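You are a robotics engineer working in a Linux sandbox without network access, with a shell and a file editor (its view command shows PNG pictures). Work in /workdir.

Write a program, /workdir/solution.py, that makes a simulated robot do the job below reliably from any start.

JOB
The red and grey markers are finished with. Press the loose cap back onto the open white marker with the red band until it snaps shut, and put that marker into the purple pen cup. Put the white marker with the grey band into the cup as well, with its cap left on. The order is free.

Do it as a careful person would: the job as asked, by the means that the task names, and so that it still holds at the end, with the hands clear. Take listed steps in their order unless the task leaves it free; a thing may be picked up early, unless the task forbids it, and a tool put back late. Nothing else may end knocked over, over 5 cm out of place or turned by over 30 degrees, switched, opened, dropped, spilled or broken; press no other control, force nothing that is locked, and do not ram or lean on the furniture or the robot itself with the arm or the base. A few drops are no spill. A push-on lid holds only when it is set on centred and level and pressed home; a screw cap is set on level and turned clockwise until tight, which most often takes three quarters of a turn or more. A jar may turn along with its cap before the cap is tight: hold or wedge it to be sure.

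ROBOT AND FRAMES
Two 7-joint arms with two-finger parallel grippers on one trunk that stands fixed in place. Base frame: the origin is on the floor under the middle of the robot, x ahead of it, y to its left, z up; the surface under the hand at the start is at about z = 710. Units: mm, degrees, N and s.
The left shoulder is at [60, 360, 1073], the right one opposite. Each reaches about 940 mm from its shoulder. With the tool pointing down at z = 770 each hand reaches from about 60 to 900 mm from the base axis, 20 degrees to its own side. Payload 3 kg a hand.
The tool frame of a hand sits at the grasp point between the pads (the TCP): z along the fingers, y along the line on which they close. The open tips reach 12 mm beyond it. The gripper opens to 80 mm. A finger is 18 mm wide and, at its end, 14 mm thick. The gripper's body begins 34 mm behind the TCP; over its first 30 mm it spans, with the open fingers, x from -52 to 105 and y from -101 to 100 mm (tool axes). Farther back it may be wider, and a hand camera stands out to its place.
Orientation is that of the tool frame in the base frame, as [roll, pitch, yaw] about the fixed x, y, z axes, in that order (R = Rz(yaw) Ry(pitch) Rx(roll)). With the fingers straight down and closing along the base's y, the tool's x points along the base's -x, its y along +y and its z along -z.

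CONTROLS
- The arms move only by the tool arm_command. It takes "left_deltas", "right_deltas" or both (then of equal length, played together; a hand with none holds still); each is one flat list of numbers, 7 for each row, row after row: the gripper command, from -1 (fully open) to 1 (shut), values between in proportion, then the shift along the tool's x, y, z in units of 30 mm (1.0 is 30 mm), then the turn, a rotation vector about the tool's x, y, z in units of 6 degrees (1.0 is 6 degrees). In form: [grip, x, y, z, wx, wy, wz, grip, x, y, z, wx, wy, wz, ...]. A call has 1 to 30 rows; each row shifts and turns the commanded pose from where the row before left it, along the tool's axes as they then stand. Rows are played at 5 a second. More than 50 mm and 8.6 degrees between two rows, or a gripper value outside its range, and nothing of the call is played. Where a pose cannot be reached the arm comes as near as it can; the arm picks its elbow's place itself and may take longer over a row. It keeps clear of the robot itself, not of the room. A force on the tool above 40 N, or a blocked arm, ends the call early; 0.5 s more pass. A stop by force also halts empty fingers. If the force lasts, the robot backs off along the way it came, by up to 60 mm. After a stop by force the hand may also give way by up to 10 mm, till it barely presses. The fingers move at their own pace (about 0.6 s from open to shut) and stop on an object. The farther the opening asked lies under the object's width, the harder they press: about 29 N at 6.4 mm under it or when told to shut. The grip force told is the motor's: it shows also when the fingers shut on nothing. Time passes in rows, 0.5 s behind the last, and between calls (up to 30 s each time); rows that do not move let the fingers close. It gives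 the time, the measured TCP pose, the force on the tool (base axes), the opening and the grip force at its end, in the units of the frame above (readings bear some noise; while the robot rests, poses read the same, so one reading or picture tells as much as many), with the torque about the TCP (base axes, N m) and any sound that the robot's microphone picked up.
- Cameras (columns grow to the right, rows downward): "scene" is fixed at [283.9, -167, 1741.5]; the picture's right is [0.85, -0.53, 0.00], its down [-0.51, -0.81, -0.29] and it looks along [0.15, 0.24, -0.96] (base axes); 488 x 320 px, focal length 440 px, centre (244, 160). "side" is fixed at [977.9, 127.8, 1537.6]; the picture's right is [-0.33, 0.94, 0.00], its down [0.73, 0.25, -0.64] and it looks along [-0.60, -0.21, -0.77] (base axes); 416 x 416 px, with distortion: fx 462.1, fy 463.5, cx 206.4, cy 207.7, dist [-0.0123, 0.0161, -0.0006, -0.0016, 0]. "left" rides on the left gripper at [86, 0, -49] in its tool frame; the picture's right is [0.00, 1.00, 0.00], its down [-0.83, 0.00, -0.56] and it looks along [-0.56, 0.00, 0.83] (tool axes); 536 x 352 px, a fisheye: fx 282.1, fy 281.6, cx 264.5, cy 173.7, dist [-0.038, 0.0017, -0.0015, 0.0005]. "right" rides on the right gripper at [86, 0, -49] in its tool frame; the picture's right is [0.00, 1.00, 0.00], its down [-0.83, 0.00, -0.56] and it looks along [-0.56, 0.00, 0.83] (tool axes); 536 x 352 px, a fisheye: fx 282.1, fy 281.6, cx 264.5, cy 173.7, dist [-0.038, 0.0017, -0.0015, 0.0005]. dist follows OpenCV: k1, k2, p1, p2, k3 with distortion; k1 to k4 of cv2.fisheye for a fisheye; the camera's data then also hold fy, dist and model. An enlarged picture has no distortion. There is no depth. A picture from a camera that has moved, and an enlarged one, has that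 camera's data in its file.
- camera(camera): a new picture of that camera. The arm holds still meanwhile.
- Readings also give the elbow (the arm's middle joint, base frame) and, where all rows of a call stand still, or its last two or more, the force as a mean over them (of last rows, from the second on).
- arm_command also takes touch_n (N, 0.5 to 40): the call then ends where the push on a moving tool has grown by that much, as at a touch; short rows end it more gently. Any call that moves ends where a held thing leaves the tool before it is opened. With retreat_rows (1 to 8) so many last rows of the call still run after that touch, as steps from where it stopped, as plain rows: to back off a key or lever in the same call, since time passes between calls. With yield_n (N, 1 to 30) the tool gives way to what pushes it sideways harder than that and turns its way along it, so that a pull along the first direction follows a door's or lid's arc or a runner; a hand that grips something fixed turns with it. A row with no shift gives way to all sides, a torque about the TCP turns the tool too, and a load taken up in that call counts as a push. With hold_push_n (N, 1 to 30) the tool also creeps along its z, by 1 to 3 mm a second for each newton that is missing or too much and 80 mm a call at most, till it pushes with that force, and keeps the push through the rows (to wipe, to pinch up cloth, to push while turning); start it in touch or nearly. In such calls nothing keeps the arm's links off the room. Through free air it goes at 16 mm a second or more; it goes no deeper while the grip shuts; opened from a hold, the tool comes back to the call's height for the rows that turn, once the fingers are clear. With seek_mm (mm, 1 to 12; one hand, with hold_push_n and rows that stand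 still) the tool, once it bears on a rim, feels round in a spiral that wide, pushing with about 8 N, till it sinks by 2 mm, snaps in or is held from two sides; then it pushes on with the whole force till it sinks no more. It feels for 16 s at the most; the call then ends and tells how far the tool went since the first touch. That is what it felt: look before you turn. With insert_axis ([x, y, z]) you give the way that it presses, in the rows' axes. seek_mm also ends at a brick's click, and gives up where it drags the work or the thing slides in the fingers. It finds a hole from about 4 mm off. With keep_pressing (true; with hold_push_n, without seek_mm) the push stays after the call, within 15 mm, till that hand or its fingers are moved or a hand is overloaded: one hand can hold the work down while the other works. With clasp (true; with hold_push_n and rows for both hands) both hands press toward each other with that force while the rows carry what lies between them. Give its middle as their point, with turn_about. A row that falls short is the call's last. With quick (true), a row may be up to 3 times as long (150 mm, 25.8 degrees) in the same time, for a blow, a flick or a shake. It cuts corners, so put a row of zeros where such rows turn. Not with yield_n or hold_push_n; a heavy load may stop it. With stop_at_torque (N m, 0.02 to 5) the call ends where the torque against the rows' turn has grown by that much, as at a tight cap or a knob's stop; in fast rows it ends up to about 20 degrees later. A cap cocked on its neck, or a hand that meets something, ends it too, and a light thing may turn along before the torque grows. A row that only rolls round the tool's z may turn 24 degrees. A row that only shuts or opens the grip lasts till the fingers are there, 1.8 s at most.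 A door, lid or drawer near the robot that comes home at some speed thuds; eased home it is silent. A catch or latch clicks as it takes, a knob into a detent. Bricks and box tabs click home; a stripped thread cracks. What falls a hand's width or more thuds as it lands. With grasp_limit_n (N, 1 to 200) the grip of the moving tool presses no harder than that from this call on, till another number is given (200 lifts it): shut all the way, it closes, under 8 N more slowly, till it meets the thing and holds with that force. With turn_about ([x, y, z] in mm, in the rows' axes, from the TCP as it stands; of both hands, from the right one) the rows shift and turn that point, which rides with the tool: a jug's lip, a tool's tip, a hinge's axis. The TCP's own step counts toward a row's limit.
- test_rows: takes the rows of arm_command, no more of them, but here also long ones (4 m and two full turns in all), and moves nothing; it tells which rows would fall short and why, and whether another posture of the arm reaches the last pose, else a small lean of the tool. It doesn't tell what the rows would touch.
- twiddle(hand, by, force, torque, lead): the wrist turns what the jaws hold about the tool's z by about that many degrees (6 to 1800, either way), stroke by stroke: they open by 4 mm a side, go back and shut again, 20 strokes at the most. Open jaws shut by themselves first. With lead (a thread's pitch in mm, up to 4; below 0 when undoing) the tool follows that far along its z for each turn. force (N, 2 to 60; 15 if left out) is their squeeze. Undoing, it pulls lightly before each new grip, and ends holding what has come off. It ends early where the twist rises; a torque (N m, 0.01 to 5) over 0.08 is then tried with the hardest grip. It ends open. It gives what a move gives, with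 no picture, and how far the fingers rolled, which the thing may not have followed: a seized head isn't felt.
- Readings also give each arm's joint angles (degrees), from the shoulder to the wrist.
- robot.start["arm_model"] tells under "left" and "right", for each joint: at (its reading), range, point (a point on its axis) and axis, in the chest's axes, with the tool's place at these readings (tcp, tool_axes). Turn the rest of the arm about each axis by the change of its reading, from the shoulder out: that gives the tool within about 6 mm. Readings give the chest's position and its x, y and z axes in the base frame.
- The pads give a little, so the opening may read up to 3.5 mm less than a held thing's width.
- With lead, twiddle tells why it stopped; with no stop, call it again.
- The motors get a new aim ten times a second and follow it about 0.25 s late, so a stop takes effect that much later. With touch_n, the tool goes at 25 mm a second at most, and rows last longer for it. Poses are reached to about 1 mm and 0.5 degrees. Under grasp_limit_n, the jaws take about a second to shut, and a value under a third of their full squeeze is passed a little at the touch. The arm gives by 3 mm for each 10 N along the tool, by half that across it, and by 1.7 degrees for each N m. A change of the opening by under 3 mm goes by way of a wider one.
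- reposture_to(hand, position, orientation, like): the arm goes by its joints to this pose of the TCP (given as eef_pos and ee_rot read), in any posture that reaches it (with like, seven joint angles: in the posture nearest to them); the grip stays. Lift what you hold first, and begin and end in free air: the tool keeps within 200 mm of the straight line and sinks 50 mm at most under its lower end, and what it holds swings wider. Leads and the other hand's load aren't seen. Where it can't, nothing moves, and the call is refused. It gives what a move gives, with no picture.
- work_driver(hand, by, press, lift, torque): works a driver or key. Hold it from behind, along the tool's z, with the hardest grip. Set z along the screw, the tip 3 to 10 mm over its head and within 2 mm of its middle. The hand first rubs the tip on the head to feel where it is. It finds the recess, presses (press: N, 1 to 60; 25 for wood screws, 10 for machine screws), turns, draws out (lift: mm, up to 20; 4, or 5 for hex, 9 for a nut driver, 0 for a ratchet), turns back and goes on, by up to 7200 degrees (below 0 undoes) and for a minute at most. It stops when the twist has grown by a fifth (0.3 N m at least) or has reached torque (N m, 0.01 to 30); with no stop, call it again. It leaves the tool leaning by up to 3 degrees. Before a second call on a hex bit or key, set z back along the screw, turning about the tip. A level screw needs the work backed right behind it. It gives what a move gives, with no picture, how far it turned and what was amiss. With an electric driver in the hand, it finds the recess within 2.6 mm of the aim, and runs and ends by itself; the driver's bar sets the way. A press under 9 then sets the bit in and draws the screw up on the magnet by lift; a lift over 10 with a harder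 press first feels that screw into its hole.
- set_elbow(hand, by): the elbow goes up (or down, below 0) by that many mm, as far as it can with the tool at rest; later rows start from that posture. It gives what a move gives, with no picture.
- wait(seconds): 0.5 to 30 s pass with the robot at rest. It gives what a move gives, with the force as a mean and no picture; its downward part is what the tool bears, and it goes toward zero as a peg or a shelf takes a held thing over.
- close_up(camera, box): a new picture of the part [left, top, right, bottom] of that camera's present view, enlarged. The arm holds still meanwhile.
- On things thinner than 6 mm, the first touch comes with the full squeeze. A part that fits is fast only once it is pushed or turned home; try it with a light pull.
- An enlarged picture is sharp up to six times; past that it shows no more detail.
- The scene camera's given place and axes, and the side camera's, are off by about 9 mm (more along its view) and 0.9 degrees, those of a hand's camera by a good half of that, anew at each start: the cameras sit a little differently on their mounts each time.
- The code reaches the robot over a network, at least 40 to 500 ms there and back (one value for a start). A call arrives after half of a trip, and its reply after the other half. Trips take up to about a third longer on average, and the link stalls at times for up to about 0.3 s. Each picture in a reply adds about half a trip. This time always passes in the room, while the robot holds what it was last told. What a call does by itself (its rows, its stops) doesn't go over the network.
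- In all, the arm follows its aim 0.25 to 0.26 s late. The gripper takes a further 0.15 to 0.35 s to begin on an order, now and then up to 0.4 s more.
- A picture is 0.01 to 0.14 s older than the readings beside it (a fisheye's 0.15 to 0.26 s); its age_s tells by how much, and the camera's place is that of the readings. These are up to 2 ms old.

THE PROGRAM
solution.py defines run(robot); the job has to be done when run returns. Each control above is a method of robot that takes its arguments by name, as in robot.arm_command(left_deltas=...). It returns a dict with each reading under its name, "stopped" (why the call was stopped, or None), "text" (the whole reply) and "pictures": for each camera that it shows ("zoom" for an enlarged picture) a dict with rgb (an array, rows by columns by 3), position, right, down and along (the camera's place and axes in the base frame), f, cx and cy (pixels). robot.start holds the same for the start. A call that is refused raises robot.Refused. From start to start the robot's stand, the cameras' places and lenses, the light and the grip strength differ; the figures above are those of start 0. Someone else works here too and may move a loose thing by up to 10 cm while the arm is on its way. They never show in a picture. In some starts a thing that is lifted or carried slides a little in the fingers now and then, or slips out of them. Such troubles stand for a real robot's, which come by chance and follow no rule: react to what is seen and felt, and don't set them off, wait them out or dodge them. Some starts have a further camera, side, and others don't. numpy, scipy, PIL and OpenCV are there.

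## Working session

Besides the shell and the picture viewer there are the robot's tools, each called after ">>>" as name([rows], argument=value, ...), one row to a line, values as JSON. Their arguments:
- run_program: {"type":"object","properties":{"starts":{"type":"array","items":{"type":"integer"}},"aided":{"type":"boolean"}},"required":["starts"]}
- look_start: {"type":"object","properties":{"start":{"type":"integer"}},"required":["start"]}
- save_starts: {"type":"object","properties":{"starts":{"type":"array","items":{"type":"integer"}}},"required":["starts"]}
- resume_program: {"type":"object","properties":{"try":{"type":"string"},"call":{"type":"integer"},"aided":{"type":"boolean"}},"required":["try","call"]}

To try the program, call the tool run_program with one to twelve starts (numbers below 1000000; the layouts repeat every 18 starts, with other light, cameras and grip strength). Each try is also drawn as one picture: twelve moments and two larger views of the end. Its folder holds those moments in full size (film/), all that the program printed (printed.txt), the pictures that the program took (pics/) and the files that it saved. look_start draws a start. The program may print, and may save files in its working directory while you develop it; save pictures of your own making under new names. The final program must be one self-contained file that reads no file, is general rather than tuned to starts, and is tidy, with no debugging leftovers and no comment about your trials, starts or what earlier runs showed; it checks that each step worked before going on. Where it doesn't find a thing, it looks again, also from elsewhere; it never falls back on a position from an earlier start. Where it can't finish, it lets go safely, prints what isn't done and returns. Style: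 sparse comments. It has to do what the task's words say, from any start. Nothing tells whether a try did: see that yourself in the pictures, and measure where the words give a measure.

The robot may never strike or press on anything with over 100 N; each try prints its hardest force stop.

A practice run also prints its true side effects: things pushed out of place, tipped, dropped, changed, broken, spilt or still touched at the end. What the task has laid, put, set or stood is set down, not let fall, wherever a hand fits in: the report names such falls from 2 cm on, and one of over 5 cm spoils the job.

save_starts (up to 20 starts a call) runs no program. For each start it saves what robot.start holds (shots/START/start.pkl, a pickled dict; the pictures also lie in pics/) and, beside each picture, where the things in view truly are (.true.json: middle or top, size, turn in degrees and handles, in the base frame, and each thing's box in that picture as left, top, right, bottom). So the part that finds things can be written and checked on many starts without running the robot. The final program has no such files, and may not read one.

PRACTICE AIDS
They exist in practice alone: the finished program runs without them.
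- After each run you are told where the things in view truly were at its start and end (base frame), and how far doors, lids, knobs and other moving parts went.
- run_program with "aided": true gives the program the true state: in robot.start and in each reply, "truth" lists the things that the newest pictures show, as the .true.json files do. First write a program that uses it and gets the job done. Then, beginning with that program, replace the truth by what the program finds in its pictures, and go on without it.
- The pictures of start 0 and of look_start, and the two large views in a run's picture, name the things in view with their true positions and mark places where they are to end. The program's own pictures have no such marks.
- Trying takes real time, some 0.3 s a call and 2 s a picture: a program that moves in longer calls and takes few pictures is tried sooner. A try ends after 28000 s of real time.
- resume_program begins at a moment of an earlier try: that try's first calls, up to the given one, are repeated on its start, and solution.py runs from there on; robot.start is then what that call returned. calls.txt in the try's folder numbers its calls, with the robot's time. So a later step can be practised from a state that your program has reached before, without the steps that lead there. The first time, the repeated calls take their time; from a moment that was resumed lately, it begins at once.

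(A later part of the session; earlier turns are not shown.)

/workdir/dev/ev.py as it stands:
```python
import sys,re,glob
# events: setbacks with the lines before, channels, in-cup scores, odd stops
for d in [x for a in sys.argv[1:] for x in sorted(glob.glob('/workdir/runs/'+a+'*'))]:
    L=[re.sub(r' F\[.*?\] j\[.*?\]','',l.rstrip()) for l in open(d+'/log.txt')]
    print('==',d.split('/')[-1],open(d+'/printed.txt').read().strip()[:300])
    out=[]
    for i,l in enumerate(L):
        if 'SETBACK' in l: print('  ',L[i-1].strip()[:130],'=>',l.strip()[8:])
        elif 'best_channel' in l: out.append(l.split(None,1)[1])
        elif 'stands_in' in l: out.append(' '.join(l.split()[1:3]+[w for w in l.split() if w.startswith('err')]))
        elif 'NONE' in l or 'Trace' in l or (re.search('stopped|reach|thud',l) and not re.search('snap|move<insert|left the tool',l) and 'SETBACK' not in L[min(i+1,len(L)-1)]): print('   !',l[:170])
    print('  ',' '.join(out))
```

>>> run_program(starts=[25,26,28,31,35,36], aided=true)

```text
start 25: the program ran to its end; ended at 330 s after 187 calls; force stops 0; side effects: none; picture: runs/019_start25/film.png
truly, at the start (base frame, mm): red marker middle [681.0, -131.0, 716.0], turned -127.0 degrees; pen cup middle [432.0, 111.0, 759.0], turned -90.0 degrees; grey marker middle [330.0, -34.0, 716.0], turned -92.0 degrees; lilac marker cap middle [465.0, 131.0, 820.0], turned -154.0 degrees; mint green marker cap middle [451.0, 123.0, 823.0], turned -139.0 degrees; pine green marker cap middle [463.0, 90.0, 826.0], turned 106.0 degrees; salmon marker cap middle [451.0, 80.0, 829.0], turned 79.0 degrees; yellow marker cap middle [438.0, 72.0, 825.0], turned 84.0 degrees; light blue marker cap middle [397.0, 117.0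, 831.0], turned 27.0 degrees; turquoise marker cap middle [423.0, 74.0, 825.0], turned 101.0 degrees; orchid pink marker cap middle [403.0, 87.0, 819.0], turned 62.0 degrees; pine green marker middle [456.0, 109.0, 775.0], turned 106.0 degrees; rose pink marker cap middle [503.0, -61.0, 716.0], turned 101.0 degrees; salmon marker middle [455.0, 94.0, 777.0], turned 79.0 degrees; emerald green marker cap middle [517.0, -53.0, 716.0], turned 103.0 degrees; lilac marker middle [443.0, 118.0, 772.0], turned -154.0 degrees
truly, at the end (base frame, mm): red marker middle [418.0, 137.0, 778.0], turned -66.0 degrees; pen cup middle [432.0, 110.0, 759.0], turned -90.0 degrees; grey marker middle [440.0, 138.0, 778.0], turned -105.0 degrees; grey marker cap middle [437.0, 147.0, 831.0], turned -105.0 degrees; red marker cap middle [416.0, 141.0, 832.0], turned -66.0 degrees; striped drawing middle [402.0, -227.0, 711.0]; lilac marker cap middle [466.0, 130.0, 821.0], turned -163.0 degrees; mint green marker cap middle [451.0, 122.0, 824.0], turned -139.0 degrees
truly, parts that move: table drawer slides from 0 (shut) to 300 (open) mm: 0 at the start, 0 to 0 on the way, 0 at the end

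start 26: the program ran to its end; ended at 338 s after 175 calls; force stops 1, the hardest at 40 N; side effects: none; picture: runs/019_start26/film.png
truly, at the start (base frame, mm): red marker middle [681.0, -181.0, 716.0], turned -127.0 degrees; pen cup middle [432.0, 61.0, 759.0], turned -90.0 degrees; grey marker middle [330.0, -84.0, 716.0], turned -92.0 degrees; lilac marker cap middle [465.0, 81.0, 820.0], turned -154.0 degrees; mint green marker cap middle [451.0, 73.0, 823.0], turned -139.0 degrees; pine green marker cap middle [463.0, 41.0, 826.0], turned 106.0 degrees; salmon marker cap middle [451.0, 30.0, 829.0], turned 79.0 degrees; light blue marker cap middle [396.0, 67.0, 831.0], turned 27.0 degrees; yellow marker cap middle [438.0, 22.0, 825.0], turned 84.0 degrees; turquoise marker cap middle [423.0, 24.0, 825.0], turned 101.0 degrees; orchid pink marker cap middle [403.0, 37.0, 819.0], turned 62.0 degrees; pine green marker middle [456.0, 59.0, 775.0], turned 106.0 degrees; salmon marker middle [455.0, 44.0, 777.0], turned 79.0 degrees; lilac marker middle [443.0, 68.0, 772.0], turned -154.0 degrees; yellow marker middle [442.0, 43.0, 775.0], turned 84.0 degrees; mint green marker middle [435.0, 57.0, 774.0], turned -139.0 degrees
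truly, at the end (base frame, mm): red marker middle [440.0, 87.0, 778.0], turned -99.0 degrees; pen cup middle [432.0, 61.0, 759.0], turned -90.0 degrees; grey marker middle [422.0, 88.0, 778.0], turned -69.0 degrees; striped drawing middle [402.0, -278.0, 711.0]
truly, parts that move: table drawer slides from 0 (shut) to 300 (open) mm: 0 at the start, 0 to 0 on the way, 0 at the end

start 28: the program ran to its end; ended at 313 s after 180 calls; force stops 0; side effects: none; picture: runs/019_start28/film.png
truly, at the start (base frame, mm): red marker middle [681.0, -181.0, 716.0], turned -127.0 degrees; pen cup middle [432.0, 61.0, 759.0], turned -90.0 degrees; grey marker middle [330.0, -84.0, 716.0], turned -92.0 degrees; lilac marker cap middle [465.0, 81.0, 820.0], turned -154.0 degrees; mint green marker cap middle [451.0, 73.0, 823.0], turned -139.0 degrees; pine green marker cap middle [463.0, 40.0, 826.0], turned 106.0 degrees; salmon marker cap middle [451.0, 30.0, 829.0], turned 79.0 degrees; yellow marker cap middle [438.0, 22.0, 825.0], turned 84.0 degrees; turquoise marker cap middle [423.0, 24.0, 825.0], turned 101.0 degrees; light blue marker cap middle [396.0, 67.0, 831.0], turned 27.0 degrees; pine green marker middle [456.0, 59.0, 775.0], turned 106.0 degrees; salmon marker middle [455.0, 44.0, 777.0], turned 79.0 degrees; orchid pink marker cap middle [403.0, 37.0, 819.0], turned 62.0 degrees; lilac marker middle [443.0, 68.0, 772.0], turned -154.0 degrees; yellow marker middle [442.0, 43.0, 775.0], turned 84.0 degrees; mint green marker middle [435.0, 57.0, 774.0], turned -139.0 degrees
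truly, at the end (base frame, mm): red marker middle [441.0, 87.0, 778.0], turned -97.0 degrees; pen cup middle [432.0, 60.0, 759.0], turned -90.0 degrees; grey marker middle [416.0, 83.0, 778.0], turned -60.0 degrees; striped drawing middle [402.0, -277.0, 711.0]

start 31: the program ran to its end; ended at 402 s after 217 calls; force stops 0; side effects: none; picture: runs/019_start31/film.png
truly, at the start (base frame, mm): red marker middle [681.0, -131.0, 716.0], turned -127.0 degrees; pen cup middle [432.0, 111.0, 759.0], turned -90.0 degrees; grey marker middle [330.0, -34.0, 716.0], turned -92.0 degrees; lilac marker cap middle [465.0, 131.0, 820.0], turned -154.0 degrees; mint green marker cap middle [451.0, 123.0, 823.0], turned -139.0 degrees; pine green marker cap middle [463.0, 90.0, 826.0], turned 106.0 degrees; salmon marker cap middle [451.0, 80.0, 829.0], turned 79.0 degrees; light blue marker cap middle [397.0, 117.0, 831.0], turned 27.0 degrees; yellow marker cap middle [438.0, 72.0, 825.0], turned 84.0 degrees; turquoise marker cap middle [423.0, 74.0, 825.0], turned 101.0 degrees; orchid pink marker cap middle [403.0, 87.0, 819.0], turned 62.0 degrees; pine green marker middle [456.0, 109.0, 775.0], turned 106.0 degrees; salmon marker middle [455.0, 94.0, 777.0], turned 79.0 degrees; lilac marker middle [443.0, 118.0, 772.0], turned -154.0 degrees; yellow marker middle [442.0, 93.0, 775.0], turned 84.0 degrees; mint green marker middle [435.0, 107.0, 774.0], turned -139.0 degrees
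truly, at the end (base frame, mm): red marker middle [448.0, 130.0, 777.0], turned -96.0 degrees; pen cup middle [433.0, 108.0, 759.0], turned -89.0 degrees; grey marker middle [420.0, 135.0, 778.0], turned -65.0 degrees; red marker cap middle [454.0, 140.0, 831.0], turned -96.0 degrees; striped drawing middle [402.0, -227.0, 711.0]; grey marker cap middle [420.0, 139.0, 832.0], turned -65.0 degrees; lilac marker cap middle [467.0, 128.0, 820.0], turned -152.0 degrees; mint green marker cap middle [453.0, 120.0, 823.0], turned -139.0 degrees

start 35: the program ran to its end; ended at 330 s after 179 calls; force stops 0; side effects: none; picture: runs/019_start35/film.png
truly, at the start (base frame, mm): red marker middle [681.0, -181.0, 716.0], turned -127.0 degrees; pen cup middle [432.0, 61.0, 759.0], turned -90.0 degrees; grey marker middle [330.0, -84.0, 716.0], turned -92.0 degrees; lilac marker cap middle [465.0, 81.0, 820.0], turned -154.0 degrees; mint green marker cap middle [451.0, 73.0, 823.0], turned -139.0 degrees; pine green marker cap middle [463.0, 41.0, 826.0], turned 106.0 degrees; salmon marker cap middle [451.0, 30.0, 829.0], turned 79.0 degrees; yellow marker cap middle [438.0, 22.0, 825.0], turned 84.0 degrees; light blue marker cap middle [396.0, 67.0, 831.0], turned 27.0 degrees; turquoise marker cap middle [423.0, 24.0, 825.0], turned 101.0 degrees; orchid pink marker cap middle [403.0, 37.0, 819.0], turned 62.0 degrees; pine green marker middle [456.0, 59.0, 775.0], turned 106.0 degrees; salmon marker middle [455.0, 44.0, 777.0], turned 79.0 degrees; lilac marker middle [443.0, 68.0, 772.0], turned -154.0 degrees; yellow marker middle [442.0, 43.0, 775.0], turned 84.0 degrees; mint green marker middle [435.0, 57.0, 774.0], turned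 -139.0 degrees
truly, at the end (base frame, mm): red marker middle [448.0, 82.0, 778.0], turned -98.0 degrees; pen cup middle [434.0, 58.0, 759.0], turned -90.0 degrees; grey marker middle [420.0, 85.0, 778.0], turned -61.0 degrees; striped drawing middle [402.0, -277.0, 711.0]
truly, parts that move: table drawer slides from 0 (shut) to 300 (open) mm: 0 at the start, 0 to 0 on the way, 0 at the end

start 36: the program ran to its end; ended at 314 s after 178 calls; force stops 0; side effects: none; picture: runs/019_start36/film.png
truly, at the start (base frame, mm): red marker middle [681.0, -81.0, 716.0], turned -127.0 degrees; pen cup middle [432.0, 161.0, 759.0], turned -90.0 degrees; grey marker middle [330.0, 16.0, 716.0], turned -92.0 degrees; mint green marker cap middle [451.0, 173.0, 823.0], turned -139.0 degrees; lilac marker cap middle [465.0, 181.0, 820.0], turned -154.0 degrees; light blue marker cap middle [397.0, 167.0, 831.0], turned 27.0 degrees; pine green marker cap middle [463.0, 140.0, 826.0], turned 106.0 degrees; salmon marker cap middle [451.0, 130.0, 829.0], turned 79.0 degrees; yellow marker cap middle [438.0, 122.0, 825.0], turned 84.0 degrees; turquoise marker cap middle [423.0, 124.0, 825.0], turned 101.0 degrees; orchid pink marker cap middle [403.0, 137.0, 819.0], turned 62.0 degrees; pine green marker middle [456.0, 159.0, 775.0], turned 106.0 degrees; light blue marker middle [407.0, 173.0, 777.0], turned 27.0 degrees; lilac marker middle [443.0, 168.0, 772.0], turned -154.0 degrees; salmon marker middle [455.0, 144.0, 777.0], turned 79.0 degrees; mint green marker middle [435.0, 157.0, 774.0], turned -139.0 degrees
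truly, at the end (base frame, mm): red marker middle [443.0, 189.0, 778.0], turned -109.0 degrees; pen cup middle [432.0, 161.0, 759.0], turned -90.0 degrees; grey marker middle [429.0, 182.0, 777.0], turned -71.0 degrees; red marker cap middle [444.0, 193.0, 832.0], turned -109.0 degrees; grey marker cap middle [420.0, 192.0, 830.0], turned -71.0 degrees; lilac marker cap middle [466.0, 181.0, 820.0], turned -154.0 degrees; mint green marker cap middle [452.0, 172.0, 823.0], turned -139.0 degrees; light blue marker cap middle [398.0, 166.0, 831.0], turned 41.0 degrees; pine green marker cap middle [463.0, 139.0, 826.0], turned 104.0 degrees; light blue marker middle [405.0, 172.0, 778.0], turned 41.0 degrees; lilac marker middle [443.0, 167.0, 772.0], turned -154.0 degrees; salmon marker cap middle [450.0, 129.0, 829.0], turned 82.0 degrees; pine green marker middle [457.0, 158.0, 775.0], turned 104.0 degrees; orchid pink marker cap middle [403.0, 137.0, 819.0], turned 63.0 degrees; orchid pink marker middle [415.0, 161.0, 772.0], turned 63.0 degrees; mint green marker middle [435.0, 156.0, 774.0], turned -139.0 degrees
```

```bash
cd /workdir; python dev/ev.py 019 | cut -c1-230; cat runs/019*/printed.txt; grep -n -B6 -A4 "above 40\|over 40\|40 N" runs/019_start26/log.txt | cut -c1-260 | head -30; grep -h "mouth_error\|move<press_cap" runs/019*/log.txt | sed -e 's/ j\[[^]]*\]//' -e 's/stopped in row \([0-9]*\).*/TOUCH \1/' | cut -c1-110 | head -40
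```

```text
== 019_start25 
   57 107s travel<look_at<locate<fetch l [580,108,937] w79.9 stopped in row 15 (right hand): the held thing left the tool; the comman => the open red marker slipped out
   [-9.0,21.0] [-12.3,26.3] red 0.77 err[3.7,-0.0,-1.3] [12.0,18.0] [7.5,28.0] grey 0.44 err[-1.1,-8.3,-4.2]
== 019_start26 
   ! 132 246s grip<pick<fetch<stow l [332,-84,722] w28.2 stopped in row 1 (left hand): the force on the tool passed its limit at 40 N (the readings are from after the stop); t
   [6.0,18.0] [9.9,27.3] red 0.68 err[-2.8,2.8,-1.5] [-15.0,18.0] [-9.9,27.3] grey 0.57 err[-1.5,-0.6,-2.1]
== 019_start28 
   [9.0,18.0] [5.0,28.6] red 0.65 err[-0.3,-7.6,-4.2] [-12.0,21.0] [-14.5,25.1] grey 0.55 err[-1.4,-1.9,-1.1]
== 019_start31 
   refine open 0.19 [679.0,-138.0,716.0] [0.97,0.23,0.0] err[49.1,27.2,0.0] moved[-2.1,-5.8,0.0] 4.0d => the open red marker is no longer where it was
   86 154s travel<line_up<cap_marker r [606,-280,803] w0.1 stopped in row 19 (right hand): the held thing left the tool; the commande => the open red marker slipped out
   105 186s travel<line_up<cap_marker r [602,-284,804] w0.0 stopped in row 16 (right hand): the held thing left the tool; the command => the open red marker slipped out
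   [6.0,12.0] [7.5,28.0] red 0.67 err[-3.9,-2.3,-2.7] [-12.0,21.0] [-12.3,26.3] grey 0.49 err[-1.1,-3.1,-1.4]
== 019_start35 
   ! 137 242s move<pick<fetch<stow l [332,-84,722] w31.9 stopped in row 7 (left hand): the force on the tool changed by as much as was asked; the commanded pose now lies on th
   [9.0,12.0] [5.0,28.6] red 0.67 err[2.6,0.0,-2.7] [-9.0,21.0] [-14.5,25.1] grey 0.49 err[-1.8,-2.0,-1.6]
== 019_start36 
   refine open -0.03 [683.0,-85.0,716.0] [0.92,0.38,0.0] err[-8.6,74.9,0.0] moved[1.9,-4.1,0.0] 5.2d => the open red marker is no longer where it was
   [6.0,18.0] [9.9,27.3] red 0.66 err[4.6,-0.2,-1.9] [9.0,9.0] [-8.6,23.5] grey 0.47 err[4.0,2.2,-2.5]
155-127 238s picture<pick<fetch<stow l [333,-83,758] w32.1
156-    refine grey 1.17 [331.0,-84.0,716.0] [0.01,-1.0,0.0] err[0.9,0.0,-0.2] moved[0.4,-1.1,0.0] 0.0d 
157-128 240s move<pick<fetch<stow l [332,-85,737] w32.1 F[0.5,0.6,0.2] j[35,37,20,128,-36,21,-5]
158-129 241s move<settle<pick<fetch l [330,-84,736] w32.1 F[0.3,0.2,0.3] j[34,37,20,128,-35,21,-6]
159-130 243s move<pick<fetch<stow l [331,-84,727] w32.1 F[0.1,-0.3,-0.3] j[35,38,19,127,-36,20,-5]
160-131 244s move<pick<fetch<stow l [331,-84,722] w32.2 F[0.0,0.0,1.8] j[35,39,18,127,-36,19,-4]
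161:132 246s grip<pick<fetch<stow l [332,-84,722] w28.2 F[-0.6,0.0,0.0] j[35,39,18,127,-36,20,-4] stopped in row 1 (left hand): the force on the tool passed its limit at 40 N (the readings are from after the stop); the commanded pose is now the measured one
162-133 247s grip<pick<fetch<stow l [331,-84,722] w11.7 F[-0.5,1.5,0.2] j[35,39,18,127,-36,19,-4]
163-134 249s move<pick<fetch<stow l [331,-83,763] w11.7 F[-0.2,0.4,-0.7] j[32,33,23,130,-33,23,-7]
164-135 250s grip<hand_over<stow r [480,-520,1000] w31.6 F[-0.8,0.6,0.4] j[-2,-12,-19,143,-5,49,-17]
165-136 256s travel<line_up<hand_over<stow l [602,-80,795] w11.7 F[0.9,0.6,0.3] j[-12,65,51,106,-4,10,-75]
96 163s move<press_cap<cap_marker l [599,-210,854] w11.7 F[1.2,-0.2,0.0]
    mouth_error [1.3,0.0,0.0] 
100 168s move<press_cap<cap_marker l [598,-225,841] w11.7 F[-0.3,0.1,-0.1]
101 171s move<press_cap<cap_marker l [599,-235,832] w11.7 F[1.3,-0.4,0.6] heard: snap TOUCH 15
102 173s move<press_cap<cap_marker l [598,-233,832] w11.7 F[2.2,-3.9,-0.6]
80 152s move<press_cap<cap_marker l [600,-216,852] w11.5 F[-0.6,0.1,1.3]
    mouth_error [1.3,-1.2,1.2] 
85 159s move<press_cap<cap_marker l [599,-232,838] w11.5 F[-0.9,0.5,-0.1]
86 162s move<press_cap<cap_marker l [599,-240,831] w11.5 F[1.1,-1.6,0.0] heard: snap TOUCH 13
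87 164s move<press_cap<cap_marker l [599,-239,831] w11.5 F[2.1,-2.4,-2.4]
87 146s move<press_cap<cap_marker l [601,-216,854] w11.5 F[0.7,0.0,1.0]
    mouth_error [3.2,0.8,-0.9] 
91 151s move<press_cap<cap_marker l [596,-231,839] w11.5 F[0.9,0.3,0.2]
92 153s move<press_cap<cap_marker l [598,-236,835] w11.5 F[1.4,0.8,0.8] heard: snap TOUCH 10
93 155s move<press_cap<cap_marker l [597,-235,835] w11.5 F[2.5,-2.3,0.1]
127 225s move<press_cap<cap_marker l [600,-209,854] w11.2 F[0.4,0.1,-0.8]
    mouth_error [1.4,0.5,-0.5] 
131 230s move<press_cap<cap_marker l [599,-224,840] w11.2 F[0.0,0.1,0.3]
132 234s move<press_cap<cap_marker l [600,-234,832] w11.2 F[1.1,-0.7,-0.2] heard: snap TOUCH 15
133 235s move<press_cap<cap_marker l [599,-232,833] w11.2 F[3.8,-2.8,-2.0]
86 150s move<press_cap<cap_marker l [601,-216,851] w11.5 F[0.4,-0.5,0.6]
    mouth_error [3.0,-1.4,1.5] 
90 156s move<press_cap<cap_marker l [599,-230,840] w11.5 F[-0.7,0.4,0.2]
91 160s move<press_cap<cap_marker l [597,-240,830] w11.5 F[2.2,0.2,0.4] heard: snap TOUCH 15
92 161s move<press_cap<cap_marker l [597,-240,831] w11.5 F[3.9,-2.6,-3.2]
87 142s move<press_cap<cap_marker l [600,-160,854] w11.6 F[0.3,0.3,-0.9]
    mouth_error [0.6,-0.2,0.2] 
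90 146s move<press_cap<cap_marker l [599,-175,839] w11.6 F[-0.1,0.1,0.5]
91 150s move<press_cap<cap_marker l [600,-184,829] w11.6 F[1.0,-0.4,1.7] heard: snap TOUCH 14
92 151s move<press_cap<cap_marker l [599,-184,830] w11.6 F[1.6,-3.5,-2.4]
```

```bash
cd /workdir/dev && ls && wc -l a_head.py b1_cal.py b2_rod.py b3_cup.py c_arm.py e_job.py && cat a_head.py b1_cal.py
```

```text
a_head.py
b1_cal.py
b2_rod.py
b3_cup.py
base.py
build.sh
c_arm.py
cal0.py
core.py
core_all.py
cupgeo.py
d1.py
d2.py
data.py
e_job.py
ed.py
ev.py
geo.py
lg.sh
mont.py
old
p1.py
p2.py
p3.py
p4.py
p5.py
p6.py
runwrap.py
segs.pkl
show.py
slips.py
spy.py
summ.py
t1.py
t10.py
t11.py
t12.py
t13.py
t14.py
t15.py
t16.py
t17.py
t18.py
t19.py
t2.py
t20.py
t21.py
t22.py
t3.py
t4.py
t5.py
t6.py
t7.py
t8.py
t9.py
x1.py
x2.py
  163 a_head.py
   51 b1_cal.py
  199 b2_rod.py
  106 b3_cup.py
  131 c_arm.py
  429 e_job.py
 1079 total
"""Cap the open red marker, then stand it and the grey marker in the purple pen cup."""
import itertools
from functools import cached_property
from typing import NamedTuple

import cv2
import numpy as np
from scipy import ndimage
from scipy.optimize import least_squares
from scipy.spatial.transform import Rotation

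UP = np.array([0.0, 0.0, 1.0])

# Marker profile in mm along its axis, counted from the middle of the open marker.
TAIL, BODY, BAND, MOUTH, NIB, CAP_TOP = -64.0, -55.0, 27.0, 40.0, 59.5, 70.0
RADIUS = 6.2
CAP_LENGTH = CAP_TOP - MOUTH
SPAN = {'open': (TAIL, -TAIL), 'red': (TAIL, CAP_TOP), 'grey': (TAIL, CAP_TOP), 'cap': (MOUTH, CAP_TOP)}
MIDDLE = {'open': 0.0, 'red': 0.0, 'grey': 0.0, 'cap': (MOUTH + CAP_TOP) / 2}

CUP_HEIGHT, CUP_RADIUS, CUP_FLOOR = 98.0, 43.0, 3.0
CUP_INNER_LOW, CUP_INNER_HIGH = 33.0, 40.0
LEVELS = np.arange(10.0, 131, 10)

CELL = 4
TABLE_GRID = np.stack(np.mgrid[200:950:CELL, -650:650:CELL, 0:1], -1)[:, :, 0].astype(float)

FINGERTIP = 12.0
CAMERA_AT = np.array([86.0, 0.0, -49.0])
CAMERA_ALONG = np.array([-0.5627, 0.0, 0.8267])
HAND = np.array([*itertools.product((-33, 33), range(-102, 103, 34), (-34, -105)),
                 *itertools.product((60, 107), (-25, 25), (-28, -75)),
                 *itertools.product((-54,), (-25, 25), (-30, -60)),
                 *itertools.product((-45, 45), (-45, 45), (-150, -200, -250))], float)


class Setback(Exception):
    """A step did not work; the job goes on from a fresh look."""


class Stuck(Setback):
    """An arm could not make its move."""


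class Hopeless(Setback):
    """Trying again would not help."""


def unit(v):
    return np.asarray(v, float) / np.linalg.norm(v, axis=-1, keepdims=True)


def heading(deg):
    return np.array([np.cos(np.radians(deg)), np.sin(np.radians(deg)), 0.0])


def circle(radius, count):
    return radius * np.array([heading(a) for a in np.arange(count) * 360 / count])


def bearing(v):
    return np.degrees(np.arctan2(v[1], v[0]))


def apart(a, b):
    """Distance as seen from above."""
    return np.linalg.norm((a - b)[..., :2], axis=-1)


def at_height(p, z):
    return np.array([p[0], p[1], z])


def wrap(deg, period=360.0):
    return (deg + period / 2) % period - period / 2


def within_reach(points):
    return (points[..., 0] > 150) & (np.hypot(points[..., 0] - 60, abs(points[..., 1]) - 200) < 860)


def turn(rotvec):
    return Rotation.from_rotvec(rotvec).as_matrix()


def swing(a, b):
    """Rotation vector of the shortest turn from direction a to direction b."""
    axis = np.cross(a, b)
    return axis / (np.linalg.norm(axis) + 1e-12) * np.arctan2(np.linalg.norm(axis), a @ b)


def down(yaw, pitch=0.0):
    """Fingers down, the camera looking toward yaw; pitch swings the fingers that way."""
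    return Rotation.from_euler('yz', [180 - pitch, yaw], degrees=True).as_matrix()


def frame(z, x):
    z = unit(z)
    x = unit(x - z * (z @ x))
    return np.column_stack([x, np.cross(z, x), z])


def lean_and_yaw(R):
    lean = swing(-UP, R[:, 2])
    return lean, bearing(-turn(-lean) @ R[:, 0])


class Picture:
    """An image with its camera; mount is the camera's offset (shift, turn) in its own axes."""

    def __init__(self, data, mount=np.zeros(6)):
        self.data = data
        self.rgb = np.asarray(data['rgb'])
        self.size = np.array(self.rgb.shape[1::-1])
        self.focal = np.array([data['f'], data.get('fy', data['f'])])
        self.centre = np.array([data['cx'], data['cy']]) - 0.5
        self.fisheye = data.get('model') == 'fisheye'
        axes = np.column_stack([data['right'], data['down'], data['along']])
        self.eye = data['position'] + axes @ mount[:3]
        self.axes = axes @ turn(mount[3:])

    @cached_property
    def logs(self):
        return np.log(cv2.GaussianBlur(self.rgb.astype(np.float32), (0, 0), 0.7 if self.fisheye else 1.2) + 10)

    @cached_property
    def neutral(self):
        return np.median(self.logs.reshape(-1, 3), axis=0)

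    def project(self, points):
        q = (np.asarray(points, float) - self.eye) @ self.axes
        if not self.fisheye:
            return self.centre + self.focal * q[..., :2] / np.maximum(q[..., 2:], 1e-3)
        r = np.linalg.norm(q[..., :2], axis=-1, keepdims=True) + 1e-9
        angle = np.minimum(np.arctan2(r, q[..., 2:]), 1.5)
        bent = angle * np.polyval([*self.data['dist'][::-1], 1.0], angle ** 2)
        return self.centre + self.focal * q[..., :2] * bent / r

    def rays(self, pixels):
        q = (np.asarray(pixels, float) - self.centre) / self.focal
        if self.fisheye:
            flat = cv2.fisheye.undistortPoints(q.reshape(-1, 1, 2), np.eye(3), np.asarray(self.data['dist']))
            q = flat.reshape(q.shape)
        return unit(np.concatenate([q, np.ones_like(q[..., :1])], -1)) @ self.axes.T

    def on_plane(self, pixels, point, normal=UP):
        rays = self.rays(pixels)
        return self.eye + rays * ((point - self.eye) @ normal / (rays @ normal))[..., None]

    def shows(self, points, margin=0):
        pixels = self.project(points)
        return ((pixels >= margin) & (pixels <= self.size - 1 - margin)).all(-1)

    def overlaps(self, point, others, size):
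        """Whether the line of sight to the point passes within size of one of the others."""
        return np.linalg.norm(np.cross(others - self.eye, unit(point - self.eye)), axis=1).min() < size

    def sample(self, points, image=None):
        """The image's values, by default the log colours, where a 2-D array of points appears."""
        pixels = self.project(points).astype(np.float32)
        image = self.logs if image is None else image
        return np.concatenate([cv2.remap(image, pixels[i:i + 30000], None, cv2.INTER_LINEAR,
                                         borderMode=cv2.BORDER_REPLICATE) for i in range(0, len(pixels), 30000)])


def meeting(eye_a, rays_a, eye_b, rays_b):
    """Where pairs of rays pass closest, and by how much they miss each other."""
    normal = np.cross(rays_a, rays_b)
    size = np.linalg.norm(normal, axis=-1) + 1e-9
    along = (np.cross(eye_b - eye_a, rays_b) * normal).sum(-1) / size ** 2
    return eye_a + rays_a * along[..., None], normal @ (eye_b - eye_a) / size


def fit_mounts(views, table):
    """Both hand cameras' offsets and the table's height, from (hand, picture) views of one patch."""
    sift = cv2.SIFT_create(1200, contrastThreshold=0.015)
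    features = [sift.detectAndCompute(cv2.cvtColor(view.rgb, cv2.COLOR_RGB2GRAY), None) for _, view in views]
    pairs = []
    for i, j in itertools.combinations(range(len(views)), 2):
        if min(len(features[i][0]), len(features[j][0])) < 20:
            continue
        found = cv2.BFMatcher().knnMatch(features[i][1], features[j][1], k=2)
        both = np.array([[features[i][0][m.queryIdx].pt, features[j][0][m.trainIdx].pt]
                         for m, second in found if m.distance < 0.72 * second.distance])
        if len(both) > 15:
            shift = views[i][1].on_plane(both[:, 0], UP * table) - views[j][1].on_plane(both[:, 1], UP * table)
            both = both[np.linalg.norm(shift - np.median(shift, axis=0), axis=1) < 5.0]
        if len(both) > 15:
            pairs.append((i, j, both[::len(both) // 150 + 1]))
    if len(pairs) <= len(views):
        return None
    spread = np.array([5.0, 5.0, 5.0, 0.01, 0.01, 0.01])
    jitter = np.array([0.15, 0.15, 0.15, 3e-4, 3e-4, 3e-4])

    def crossings(x):
        x = x.reshape(-1, 6)
        cameras = [Picture(view.data, x[hand] * spread + x[2 + k] * jitter) for k, (hand, view) in enumerate(views)]
        points, misses = [], []
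        for i, j, both in pairs:
            a, b = cameras[i], cameras[j]
            met, miss = meeting(a.eye, a.rays(both[:, 0]), b.eye, b.rays(both[:, 1]))
            points.append(met)
            misses.append(miss / (np.linalg.norm(met - a.eye, axis=1) + np.linalg.norm(met - b.eye, axis=1)) / 2e-4)
        return np.concatenate(points), np.concatenate(misses)

    def residuals(x):
        misses = crossings(x)[1]
        return np.r_[misses / (1 + misses ** 2) ** 0.25, x]

    x = least_squares(residuals, np.zeros(6 * len(views) + 12), max_nfev=20).x
    points, misses = crossings(x)
    if np.median(abs(misses)) > 3.0:
        return None
    return x[:12].reshape(2, 6) * spread, np.percentile(points[abs(misses) < 3.0, 2], 25)
```

```bash
cd /workdir/dev && cat b2_rod.py b3_cup.py
```

```text
class Rod(NamedTuple):
    """The 'open' or capped 'red' marker, the 'grey' one or the 'cap'; axis points to the nib or cap top."""
    kind: str
    at: np.ndarray
    axis: np.ndarray
    score: float = 0.0

    def point(self, mark):
        return self.at + np.multiply.outer(mark, self.axis)

    @property
    def middle(self):
        return self.point(MIDDLE[self.kind])

    @property
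    def ends(self):
        return self.point(SPAN[self.kind])

    @property
    def lengthwise(self):
        return abs(self.axis[2]) > 0.7

    def carried(self, p, R):
        return self._replace(at=p + R @ self.at, axis=R @ self.axis)

    def between_fingers(self, p, R):
        """The rod in the tool's frame once the fingers have centred it."""
        return self._replace(at=R.T @ (self.at - p) * [1, 0, 1], axis=unit(R.T @ self.axis * [1, 0, 1]))

    def tool_pose(self, R, at, axis):
        """The tool pose nearest to R that brings this held rod to that place and direction."""
        R = turn(swing(R @ self.axis, axis)) @ R
        return at - R @ self.at, R


def redness(logs):
    return logs[..., 0] - logs[..., 1:].max(-1)


def soft(x, half):
    return x / (abs(x) + half)


def traits(picture, kind, at, axis, hidden):
    """How strongly the outline, the ends, the coloured part and the white show at each pose."""
    first, last = SPAN[kind]
    sight = picture.eye - at - axis * MIDDLE[kind]
    facing = (unit(sight) * axis).sum(1, keepdims=True)
    near = unit(unit(sight) - axis * facing)
    across = np.cross(axis, near)
    gap = max(1.2, 1.1 * np.median(np.linalg.norm(sight, axis=1)) / picture.focal[0])

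    def look(marks, side=0.0, lift=RADIUS):
        line = (at + across * side + near * lift)[:, None]
        return picture.sample(line + axis[:, None] * np.asarray(marks, float)[:, None])

    def step(a, b):
        return soft(np.linalg.norm(a - b, axis=-1), 0.2)

    def end(mark, sign):
        lift = -np.sign(facing * sign) * (RADIUS - 1)
        return step(look([mark + sign * gap, mark + sign * 2 * gap], lift=lift).mean(1),
                    look([mark - sign * gap, mark - sign * 2 * gap], lift=lift).mean(1))

    marks = np.linspace(max(first, BODY, hidden) + 2, (MOUTH if kind == 'open' else last) - 3, 8 if kind == 'cap' else 28)
    sides, around = [], 0.0
    for sign in (-1, 1):
        inner, outer = (look(marks, sign * (RADIUS + d), 0.0).reshape(len(at), -1, 4, 3).mean(2) for d in (-gap, gap))
        sides.append(step(inner, outer).mean(1))
        around = around + outer.mean((1, 2)) / 2
    outline = (sides[0] + sides[1]) / 4 + np.sqrt(sides[0] * sides[1]) / 2
    ends = [end(first, -1)] * (hidden <= first) + [end(last, 1)] * (kind != 'open')

    def face(marks, lift=5.0):
        return np.stack([look(marks, side, lift) for side in (-3.0, 0.0, 3.0)])

    if kind == 'cap':
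        white = face(marks[:6])
        disc, fringe, halo = (np.hstack([look([CAP_TOP - 1], x, y) for x, y, _ in circle(radius, count)])
                              for radius, count in ((3.0, 6), (8.5, 6), (14.0, 16)))
        inner, outer = (np.clip(redness(ring), 0, 0.8).mean(1) for ring in (disc, fringe))
        sliver = np.clip(redness(face(CAP_TOP + np.array([-1.5, 0, 1.5]), 0.0)), 0, 0.8).mean(0).max(1)
        colour = (np.where(facing[:, 0] > 0.5, inner, np.maximum(inner, sliver)) - outer) / 0.8 * (facing[:, 0] > -0.4)
        band = np.ptp(face([BAND + 3, MOUTH - 4]).mean((0, 2)) - white.mean((0, 2)), axis=1) * (facing[:, 0] < 0.9)
        colour = colour - np.clip(3 * np.diff(halo).std(1).sum(1) - 0.4, 0, 0.8) - np.clip(3 * band - 0.6, 0, 0.8)
    else:
        white = face(marks if kind == 'grey' else marks[(marks < BAND - 4) | (marks > MOUTH + 4)])
        flank = np.array([1.0, 3.0, 5.0])
        band, before, after = face(np.linspace(BAND + 1, MOUTH - 1, 6)), face(BAND - flank), face(MOUTH + flank)
        if kind == 'grey':
            band, before, after = (part.mean((0, 2, 3)) for part in (band, before, after))
            body = white[:, :, marks < BAND].mean(3).max(0).mean(1)
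            colour = soft(np.minimum(after, body) - band, 0.2) * 0.7 + soft(before - band, 0.2) * 0.3
        else:
            band, before, after = (np.clip(redness(part), 0, 0.9).mean((0, 2)) for part in (band, before, after))
            colour = (band - (before + after) / 2) / 0.9
            if kind == 'open':
                nib = [np.clip(redness(look(NIB + flank / 2 - 1.5, side, 0.0)), 0, 0.9).mean(1) for side in (-3, -1, 1, 3)]
                colour = colour + (nib[1] + nib[2] - nib[0] - nib[3]) / 3
    usual = np.median(white, axis=(0, 2))
    blotch = np.sort(np.ptp(white - usual[:, None], axis=-1).mean(0), axis=1)[:, -2:].mean(1)
    stain = np.maximum(blotch - 0.12, 0) + np.maximum(np.ptp(usual - picture.neutral, axis=1) - 0.2, 0)
    dull = np.maximum(around + 0.1 - white.mean(3).max(0).mean(1), 0)
    return outline, np.mean(ends or [outline], 0), colour, (np.minimum(stain, 0.4) + np.minimum(dull, 0.4)) * (facing[:, 0] < 0.95)


def likeness(pictures, kind, at, axis, strict=True, hidden=TAIL):
    """Score of each pose, from the mark hidden upward; strict also asks for a clean, bright white."""
    total = 0.0
    for picture in pictures:
        outline, ends, colour, flaws = traits(picture, kind, at, axis, hidden)
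        total = total + outline + 0.3 * ends + 0.6 * colour - strict * 2.0 * flaws
    return total / len(pictures)


def refine(pictures, rod, normal, shift, angle, **options):
    """The best pose within about shift mm and angle degrees of the rod, in the plane with that normal."""
    pivot = MIDDLE[rod.kind]
    along = rod.axis if abs(rod.axis @ normal) < 0.5 else heading(0)
    aside = np.cross(normal, along)
    while True:
        count = int(np.clip(shift / 1.5, 2, 10))
        turns = np.linspace(-angle, angle, 2 * int(np.clip(np.ceil(angle / 2), 0, 5)) + 1)
        a, b, c = (g.reshape(-1, 1) for g in np.meshgrid(*[np.linspace(-shift, shift, 2 * count + 1)] * 2, turns))
        axis = Rotation.from_rotvec(c * normal, degrees=True).apply(rod.axis)
        at = rod.middle + a * along + b * aside - axis * pivot
        scores = likeness(pictures, rod.kind, at, axis, **options)
        best = np.argmax(scores)
        rod = Rod(rod.kind, at[best], axis[best], scores[best])
        if shift < 0.6:
            return rod
        shift, angle = shift / count, angle / 2.2


def bare_table(picture, table):
    """For each cell of the table's grid, the distance to the nearest thing that shows on it."""
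    ground = TABLE_GRID + UP * table
    edges = picture.sample(ground, ndimage.gaussian_gradient_magnitude(picture.logs.min(2), 0.8))
    return ndimage.distance_transform_edt((edges < 0.05) & picture.shows(ground)) * CELL


def red_spots(picture, level):
    """Pixel centres and areas of the strongly red patches."""
    _, _, stats, centres = cv2.connectedComponentsWithStats((redness(picture.logs - picture.neutral) > level).astype(np.uint8))
    return centres[1:], stats[1:, cv2.CC_STAT_AREA]


def guesses(picture, kind, table):
    """Poses worth scoring: beside straight edges for the grey marker, around red patches otherwise."""
    level = UP * (table + RADIUS)
    poses = []
    if kind == 'grey':
        grey = picture.logs.mean(2)
        grey = np.clip((grey - np.median(grey)) * 130 + 128, 0, 255).astype(np.uint8)
        lines = cv2.createLineSegmentDetector().detect(grey)[0]
        for a, b in picture.on_plane(lines.reshape(-1, 2, 2), level) if lines is not None else []:
            if 25 < np.linalg.norm(b - a) < 150:
                for axis in (unit(b - a), unit(a - b)):
                    poses += [((a + b) / 2 + np.cross(UP, axis) * side - axis * mark, axis)
                              for side in (-RADIUS, RADIUS) for mark in np.arange(TAIL + 10, CAP_TOP - 10, 3)]
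        return poses
    for pixel, area in zip(*red_spots(picture, 0.25 if kind == 'cap' else 0.45)):
        spot = picture.on_plane(pixel, level + UP * (0 if kind == 'cap' else 4))
        if 2 < area * (np.linalg.norm(spot - picture.eye) / picture.focal[0]) ** 2 < 450:
            mark = CAP_TOP - 1 if kind == 'cap' else (BAND + MOUTH) / 2
            poses += [(spot * [1, 1, 0] + level - heading(a) * mark, heading(a)) for a in range(0, 360, 4)]
            if kind == 'cap':
                poses.append((picture.on_plane(pixel, UP * (table + CAP_LENGTH - 1)) - UP * mark, UP))
    return poses


def find_rods(picture, kind, table):
    """The likeliest places of such a thing on the table, best first."""
    poses = np.reshape(guesses(picture, kind, table), (-1, 2, 3))
    middles = poses[:, 0] + poses[:, 1] * MIDDLE[kind]
    wanted = within_reach(middles)
    for mark in SPAN[kind]:
        wanted &= picture.shows(poses[:, 0] + poses[:, 1] * mark)
    poses, middles, rods = poses[wanted], middles[wanted], []
    scores = likeness([picture], kind, poses[:, 0], poses[:, 1]) if len(poses) else np.zeros(0)
    while len(rods) < 6 and len(poses) and scores.max() > 0.1:
        best = np.argmax(scores)
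        axis = poses[best, 1]
        rods.append(refine([picture], Rod(kind, *poses[best]), UP, 3.0, 0.0 if axis[2] else 4.0))
        scores[(np.linalg.norm(middles - middles[best], axis=1) < 12) & (poses[:, 1] @ axis > 0.8)] = 0
    return sorted(rods, key=lambda rod: -rod.score)


def mouth_error(picture, marker, cap):
    """How far the cap's dark bore lies from where it is thought to be, taking the nib as the reference."""
    R = frame(cap.axis, picture.axes[:, 0])
    steps = np.arange(-7.0, 7.1, 0.25)
    shifts = np.array(list(itertools.product(steps, steps, [0.0]))) @ R.T
    hole, rim = (picture.sample(cap.point(MOUTH) + shifts[:, None] + circle(radius, 36) @ R.T).mean(2) for radius in (3.9, 5.1))
    scores = soft(rim - hole, 0.15).mean(1)
    nib = np.clip(redness(picture.sample(marker.point([NIB, NIB + 2])[:, None] + steps[:, None] * R[:, 0])) - 0.3, 0, 0.4).sum(0)
    return (shifts[np.argmax(scores)] - R[:, 0] * (nib @ steps) / (nib.sum() + 1e-6)) * (scores.max() > 0.3)


def purple(picture):
    logs = picture.logs - picture.neutral
    return np.minimum(logs[..., 0], logs[..., 2] + 0.25) - logs[..., 1]


def fit_cup(pictures, guess, shift):
    """The middle of the cup's base near the guess, and how clearly its rim shows there."""
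    masks = [np.clip(purple(picture), 0, 0.6) / 0.6 for picture in pictures]
    while True:
        steps = np.linspace(-shift, shift, 17)
        places = guess + np.array(list(itertools.product(steps, steps, [0.0])))
        gap = max(1.2, shift / 8)
        scores = np.mean([sign * picture.sample(places[:, None] + circle(CUP_RADIUS - sign * gap, 72) + UP * CUP_HEIGHT,
                                                mask).mean(1)
                          for picture, mask in zip(pictures, masks) for sign in (1, -1)], 0) * 2
        guess, shift = places[np.argmax(scores)], shift / 4
        if shift < 1:
            return guess, scores.max()


def cup_guesses(picture, table):
    """Places for the cup's base, the most purple first."""
    ground = TABLE_GRID + UP * table
    middles = ground + UP * CUP_HEIGHT / 2
    density = picture.sample(middles, np.clip(purple(picture) - 0.15, 0, 0.3)) * picture.shows(middles)
    density = ndimage.gaussian_filter(density, 25 / CELL) * within_reach(ground)
    peaks = np.where(density == ndimage.maximum_filter(density, 100 // CELL), density, 0).ravel()
    return [ground.reshape(-1, 3)[i] for i in np.argsort(-peaks)[:3] if peaks[i] > 0.02]


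def inner_radius(height):
    return np.interp(height, [0, CUP_HEIGHT], [CUP_INNER_LOW, CUP_INNER_HIGH])


def cup_room(pictures, base):
    """For each level, mm by mm, the distance to the nearest thing standing in the cup.

    A point is free if some picture shows the cup's purple behind it.
    """
    grid = np.stack(np.meshgrid(LEVELS, *[np.arange(-50.0, 51)] * 2, indexing='ij'), -1)[..., [1, 2, 0]]
    free = np.linalg.norm(grid[..., :2], axis=-1) > inner_radius(grid[..., 2]) - 2
    for picture in pictures:
        shade = (picture.logs - picture.neutral).mean(2)
        mask = (purple(picture) > np.interp(shade, [-1.0, -0.5], [0.17, 0.55])).astype(np.uint8)
        hole = int(5 * picture.focal[0] / np.linalg.norm(picture.eye - base)) | 1
        mask = cv2.morphologyEx(mask, cv2.MORPH_OPEN, np.ones((3, 3)))
        mask = cv2.morphologyEx(mask, cv2.MORPH_CLOSE, cv2.getStructuringElement(cv2.MORPH_ELLIPSE, (hole, hole)))
        seen = picture.sample(base + grid.reshape(len(LEVELS), -1, 3), mask).reshape(free.shape) > 0
        eye = picture.eye - base
        at_rim = grid + (eye - grid) * (CUP_HEIGHT - grid[..., 2:]) / (eye[2] - grid[..., 2:])
        free |= seen & ((grid[..., 2] > CUP_HEIGHT) | (np.linalg.norm(at_rim[..., :2], axis=-1) < CUP_INNER_HIGH))
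    return np.array([ndimage.distance_transform_edt(level) - ndimage.distance_transform_edt(~level) for level in free])


def channels(room):
    """Straight ways down to the cup's floor: their feet, their points at the rim, and their merit."""
    feet = np.array([(x, y, CUP_FLOOR) for x in range(-24, 25, 3) for y in range(-24, 25, 3) if np.hypot(x, y) < 25])
    rims = np.concatenate([circle(r, 72) for r in (14, 20, 25, 29)]) + UP * CUP_HEIGHT
    feet, rims = np.repeat(feet, len(rims), 0), np.tile(rims, (len(feet), 1))
    slope = (rims - feet) / (CUP_HEIGHT - CUP_FLOOR)
    outward = (slope * unit(rims * [1, 1, 0])).sum(1)
    sideways = np.linalg.norm(slope[:, :2] - outward[:, None] * unit(rims[:, :2]), axis=1)
    merit = np.interp(outward, [-0.2, 0, 0.16], [-6, 0, 2]) - 4 * sideways - 30 * np.maximum(np.hypot(outward, sideways) - 0.25, 0)
    for level, distances in zip(LEVELS, room):
        cells = np.round(feet + slope * (level - CUP_FLOOR))[:, :2].astype(int).clip(-50, 50) + 50
        spare = distances[cells[:, 0], cells[:, 1]] - RADIUS
        merit += np.interp(level, [10, 60], [0.2, 1.0]) * np.interp(spare, [-16, 0, 3, 7], [-4, -0.5, 0, 0.15])
    return feet, rims, merit


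def best_channel(room, failed, spare_another):
    """The best way in that is not near a failed one; optionally one that leaves room for a second marker."""
    feet, rims, merit = channels(room)

    def crowding(foot, rim):
        return np.maximum(22 - np.linalg.norm(rims - rim, axis=1), 0) + np.maximum(12 - np.linalg.norm(feet - foot, axis=1), 0) / 2

    for foot, rim in failed:
        merit = merit - np.maximum(crowding(foot, rim) - 14, 0)
    order = np.argsort(-merit)[:400:4]
    totals = [merit[i] + spare_another * np.max(merit - crowding(feet[i], rims[i])) for i in order]
    best = order[np.argmax(totals)]
    return feet[best], rims[best]


def stands_in_cup(pictures, kind, base):
    """How well the upper part of such a marker shows among those in the cup."""
    feet = np.concatenate([circle(8, 3), circle(24, 8)]) + UP * CUP_FLOOR
    tops = np.array([(x, y, 122.0) for x in range(-54, 55, 3) for y in range(-54, 55, 3)])
    feet, tops = np.repeat(feet, len(tops), 0), np.tile(tops, (len(feet), 1))
    axis = unit(tops - feet)
    inside = apart(feet + axis * (CUP_HEIGHT - CUP_FLOOR) / axis[:, 2:], np.zeros(3)) < CUP_INNER_HIGH - 3
    at, axis = (base + feet - axis * TAIL)[inside], axis[inside]
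    scores = 0.0
    for picture in pictures:
        if kind == 'red':
            top = picture.sample((at + axis * (CAP_TOP - 1))[:, None] + circle(3, 6)).mean(1)
            tint = np.minimum(redness(top - picture.neutral) - 0.8, 0)
        else:
            upper = picture.sample(at[:, None] + axis[:, None] * np.linspace(BAND + 3, CAP_TOP - 1, 6)[:, None])
            tint = -2.2 * np.ptp(upper - picture.neutral, axis=2).max(1)
        scores = scores + (traits(picture, kind, at, axis, BAND - 10)[0] + tint) / len(pictures)
    best = np.argmax(scores)
    return Rod(kind, at[best], axis[best], scores[best])
```

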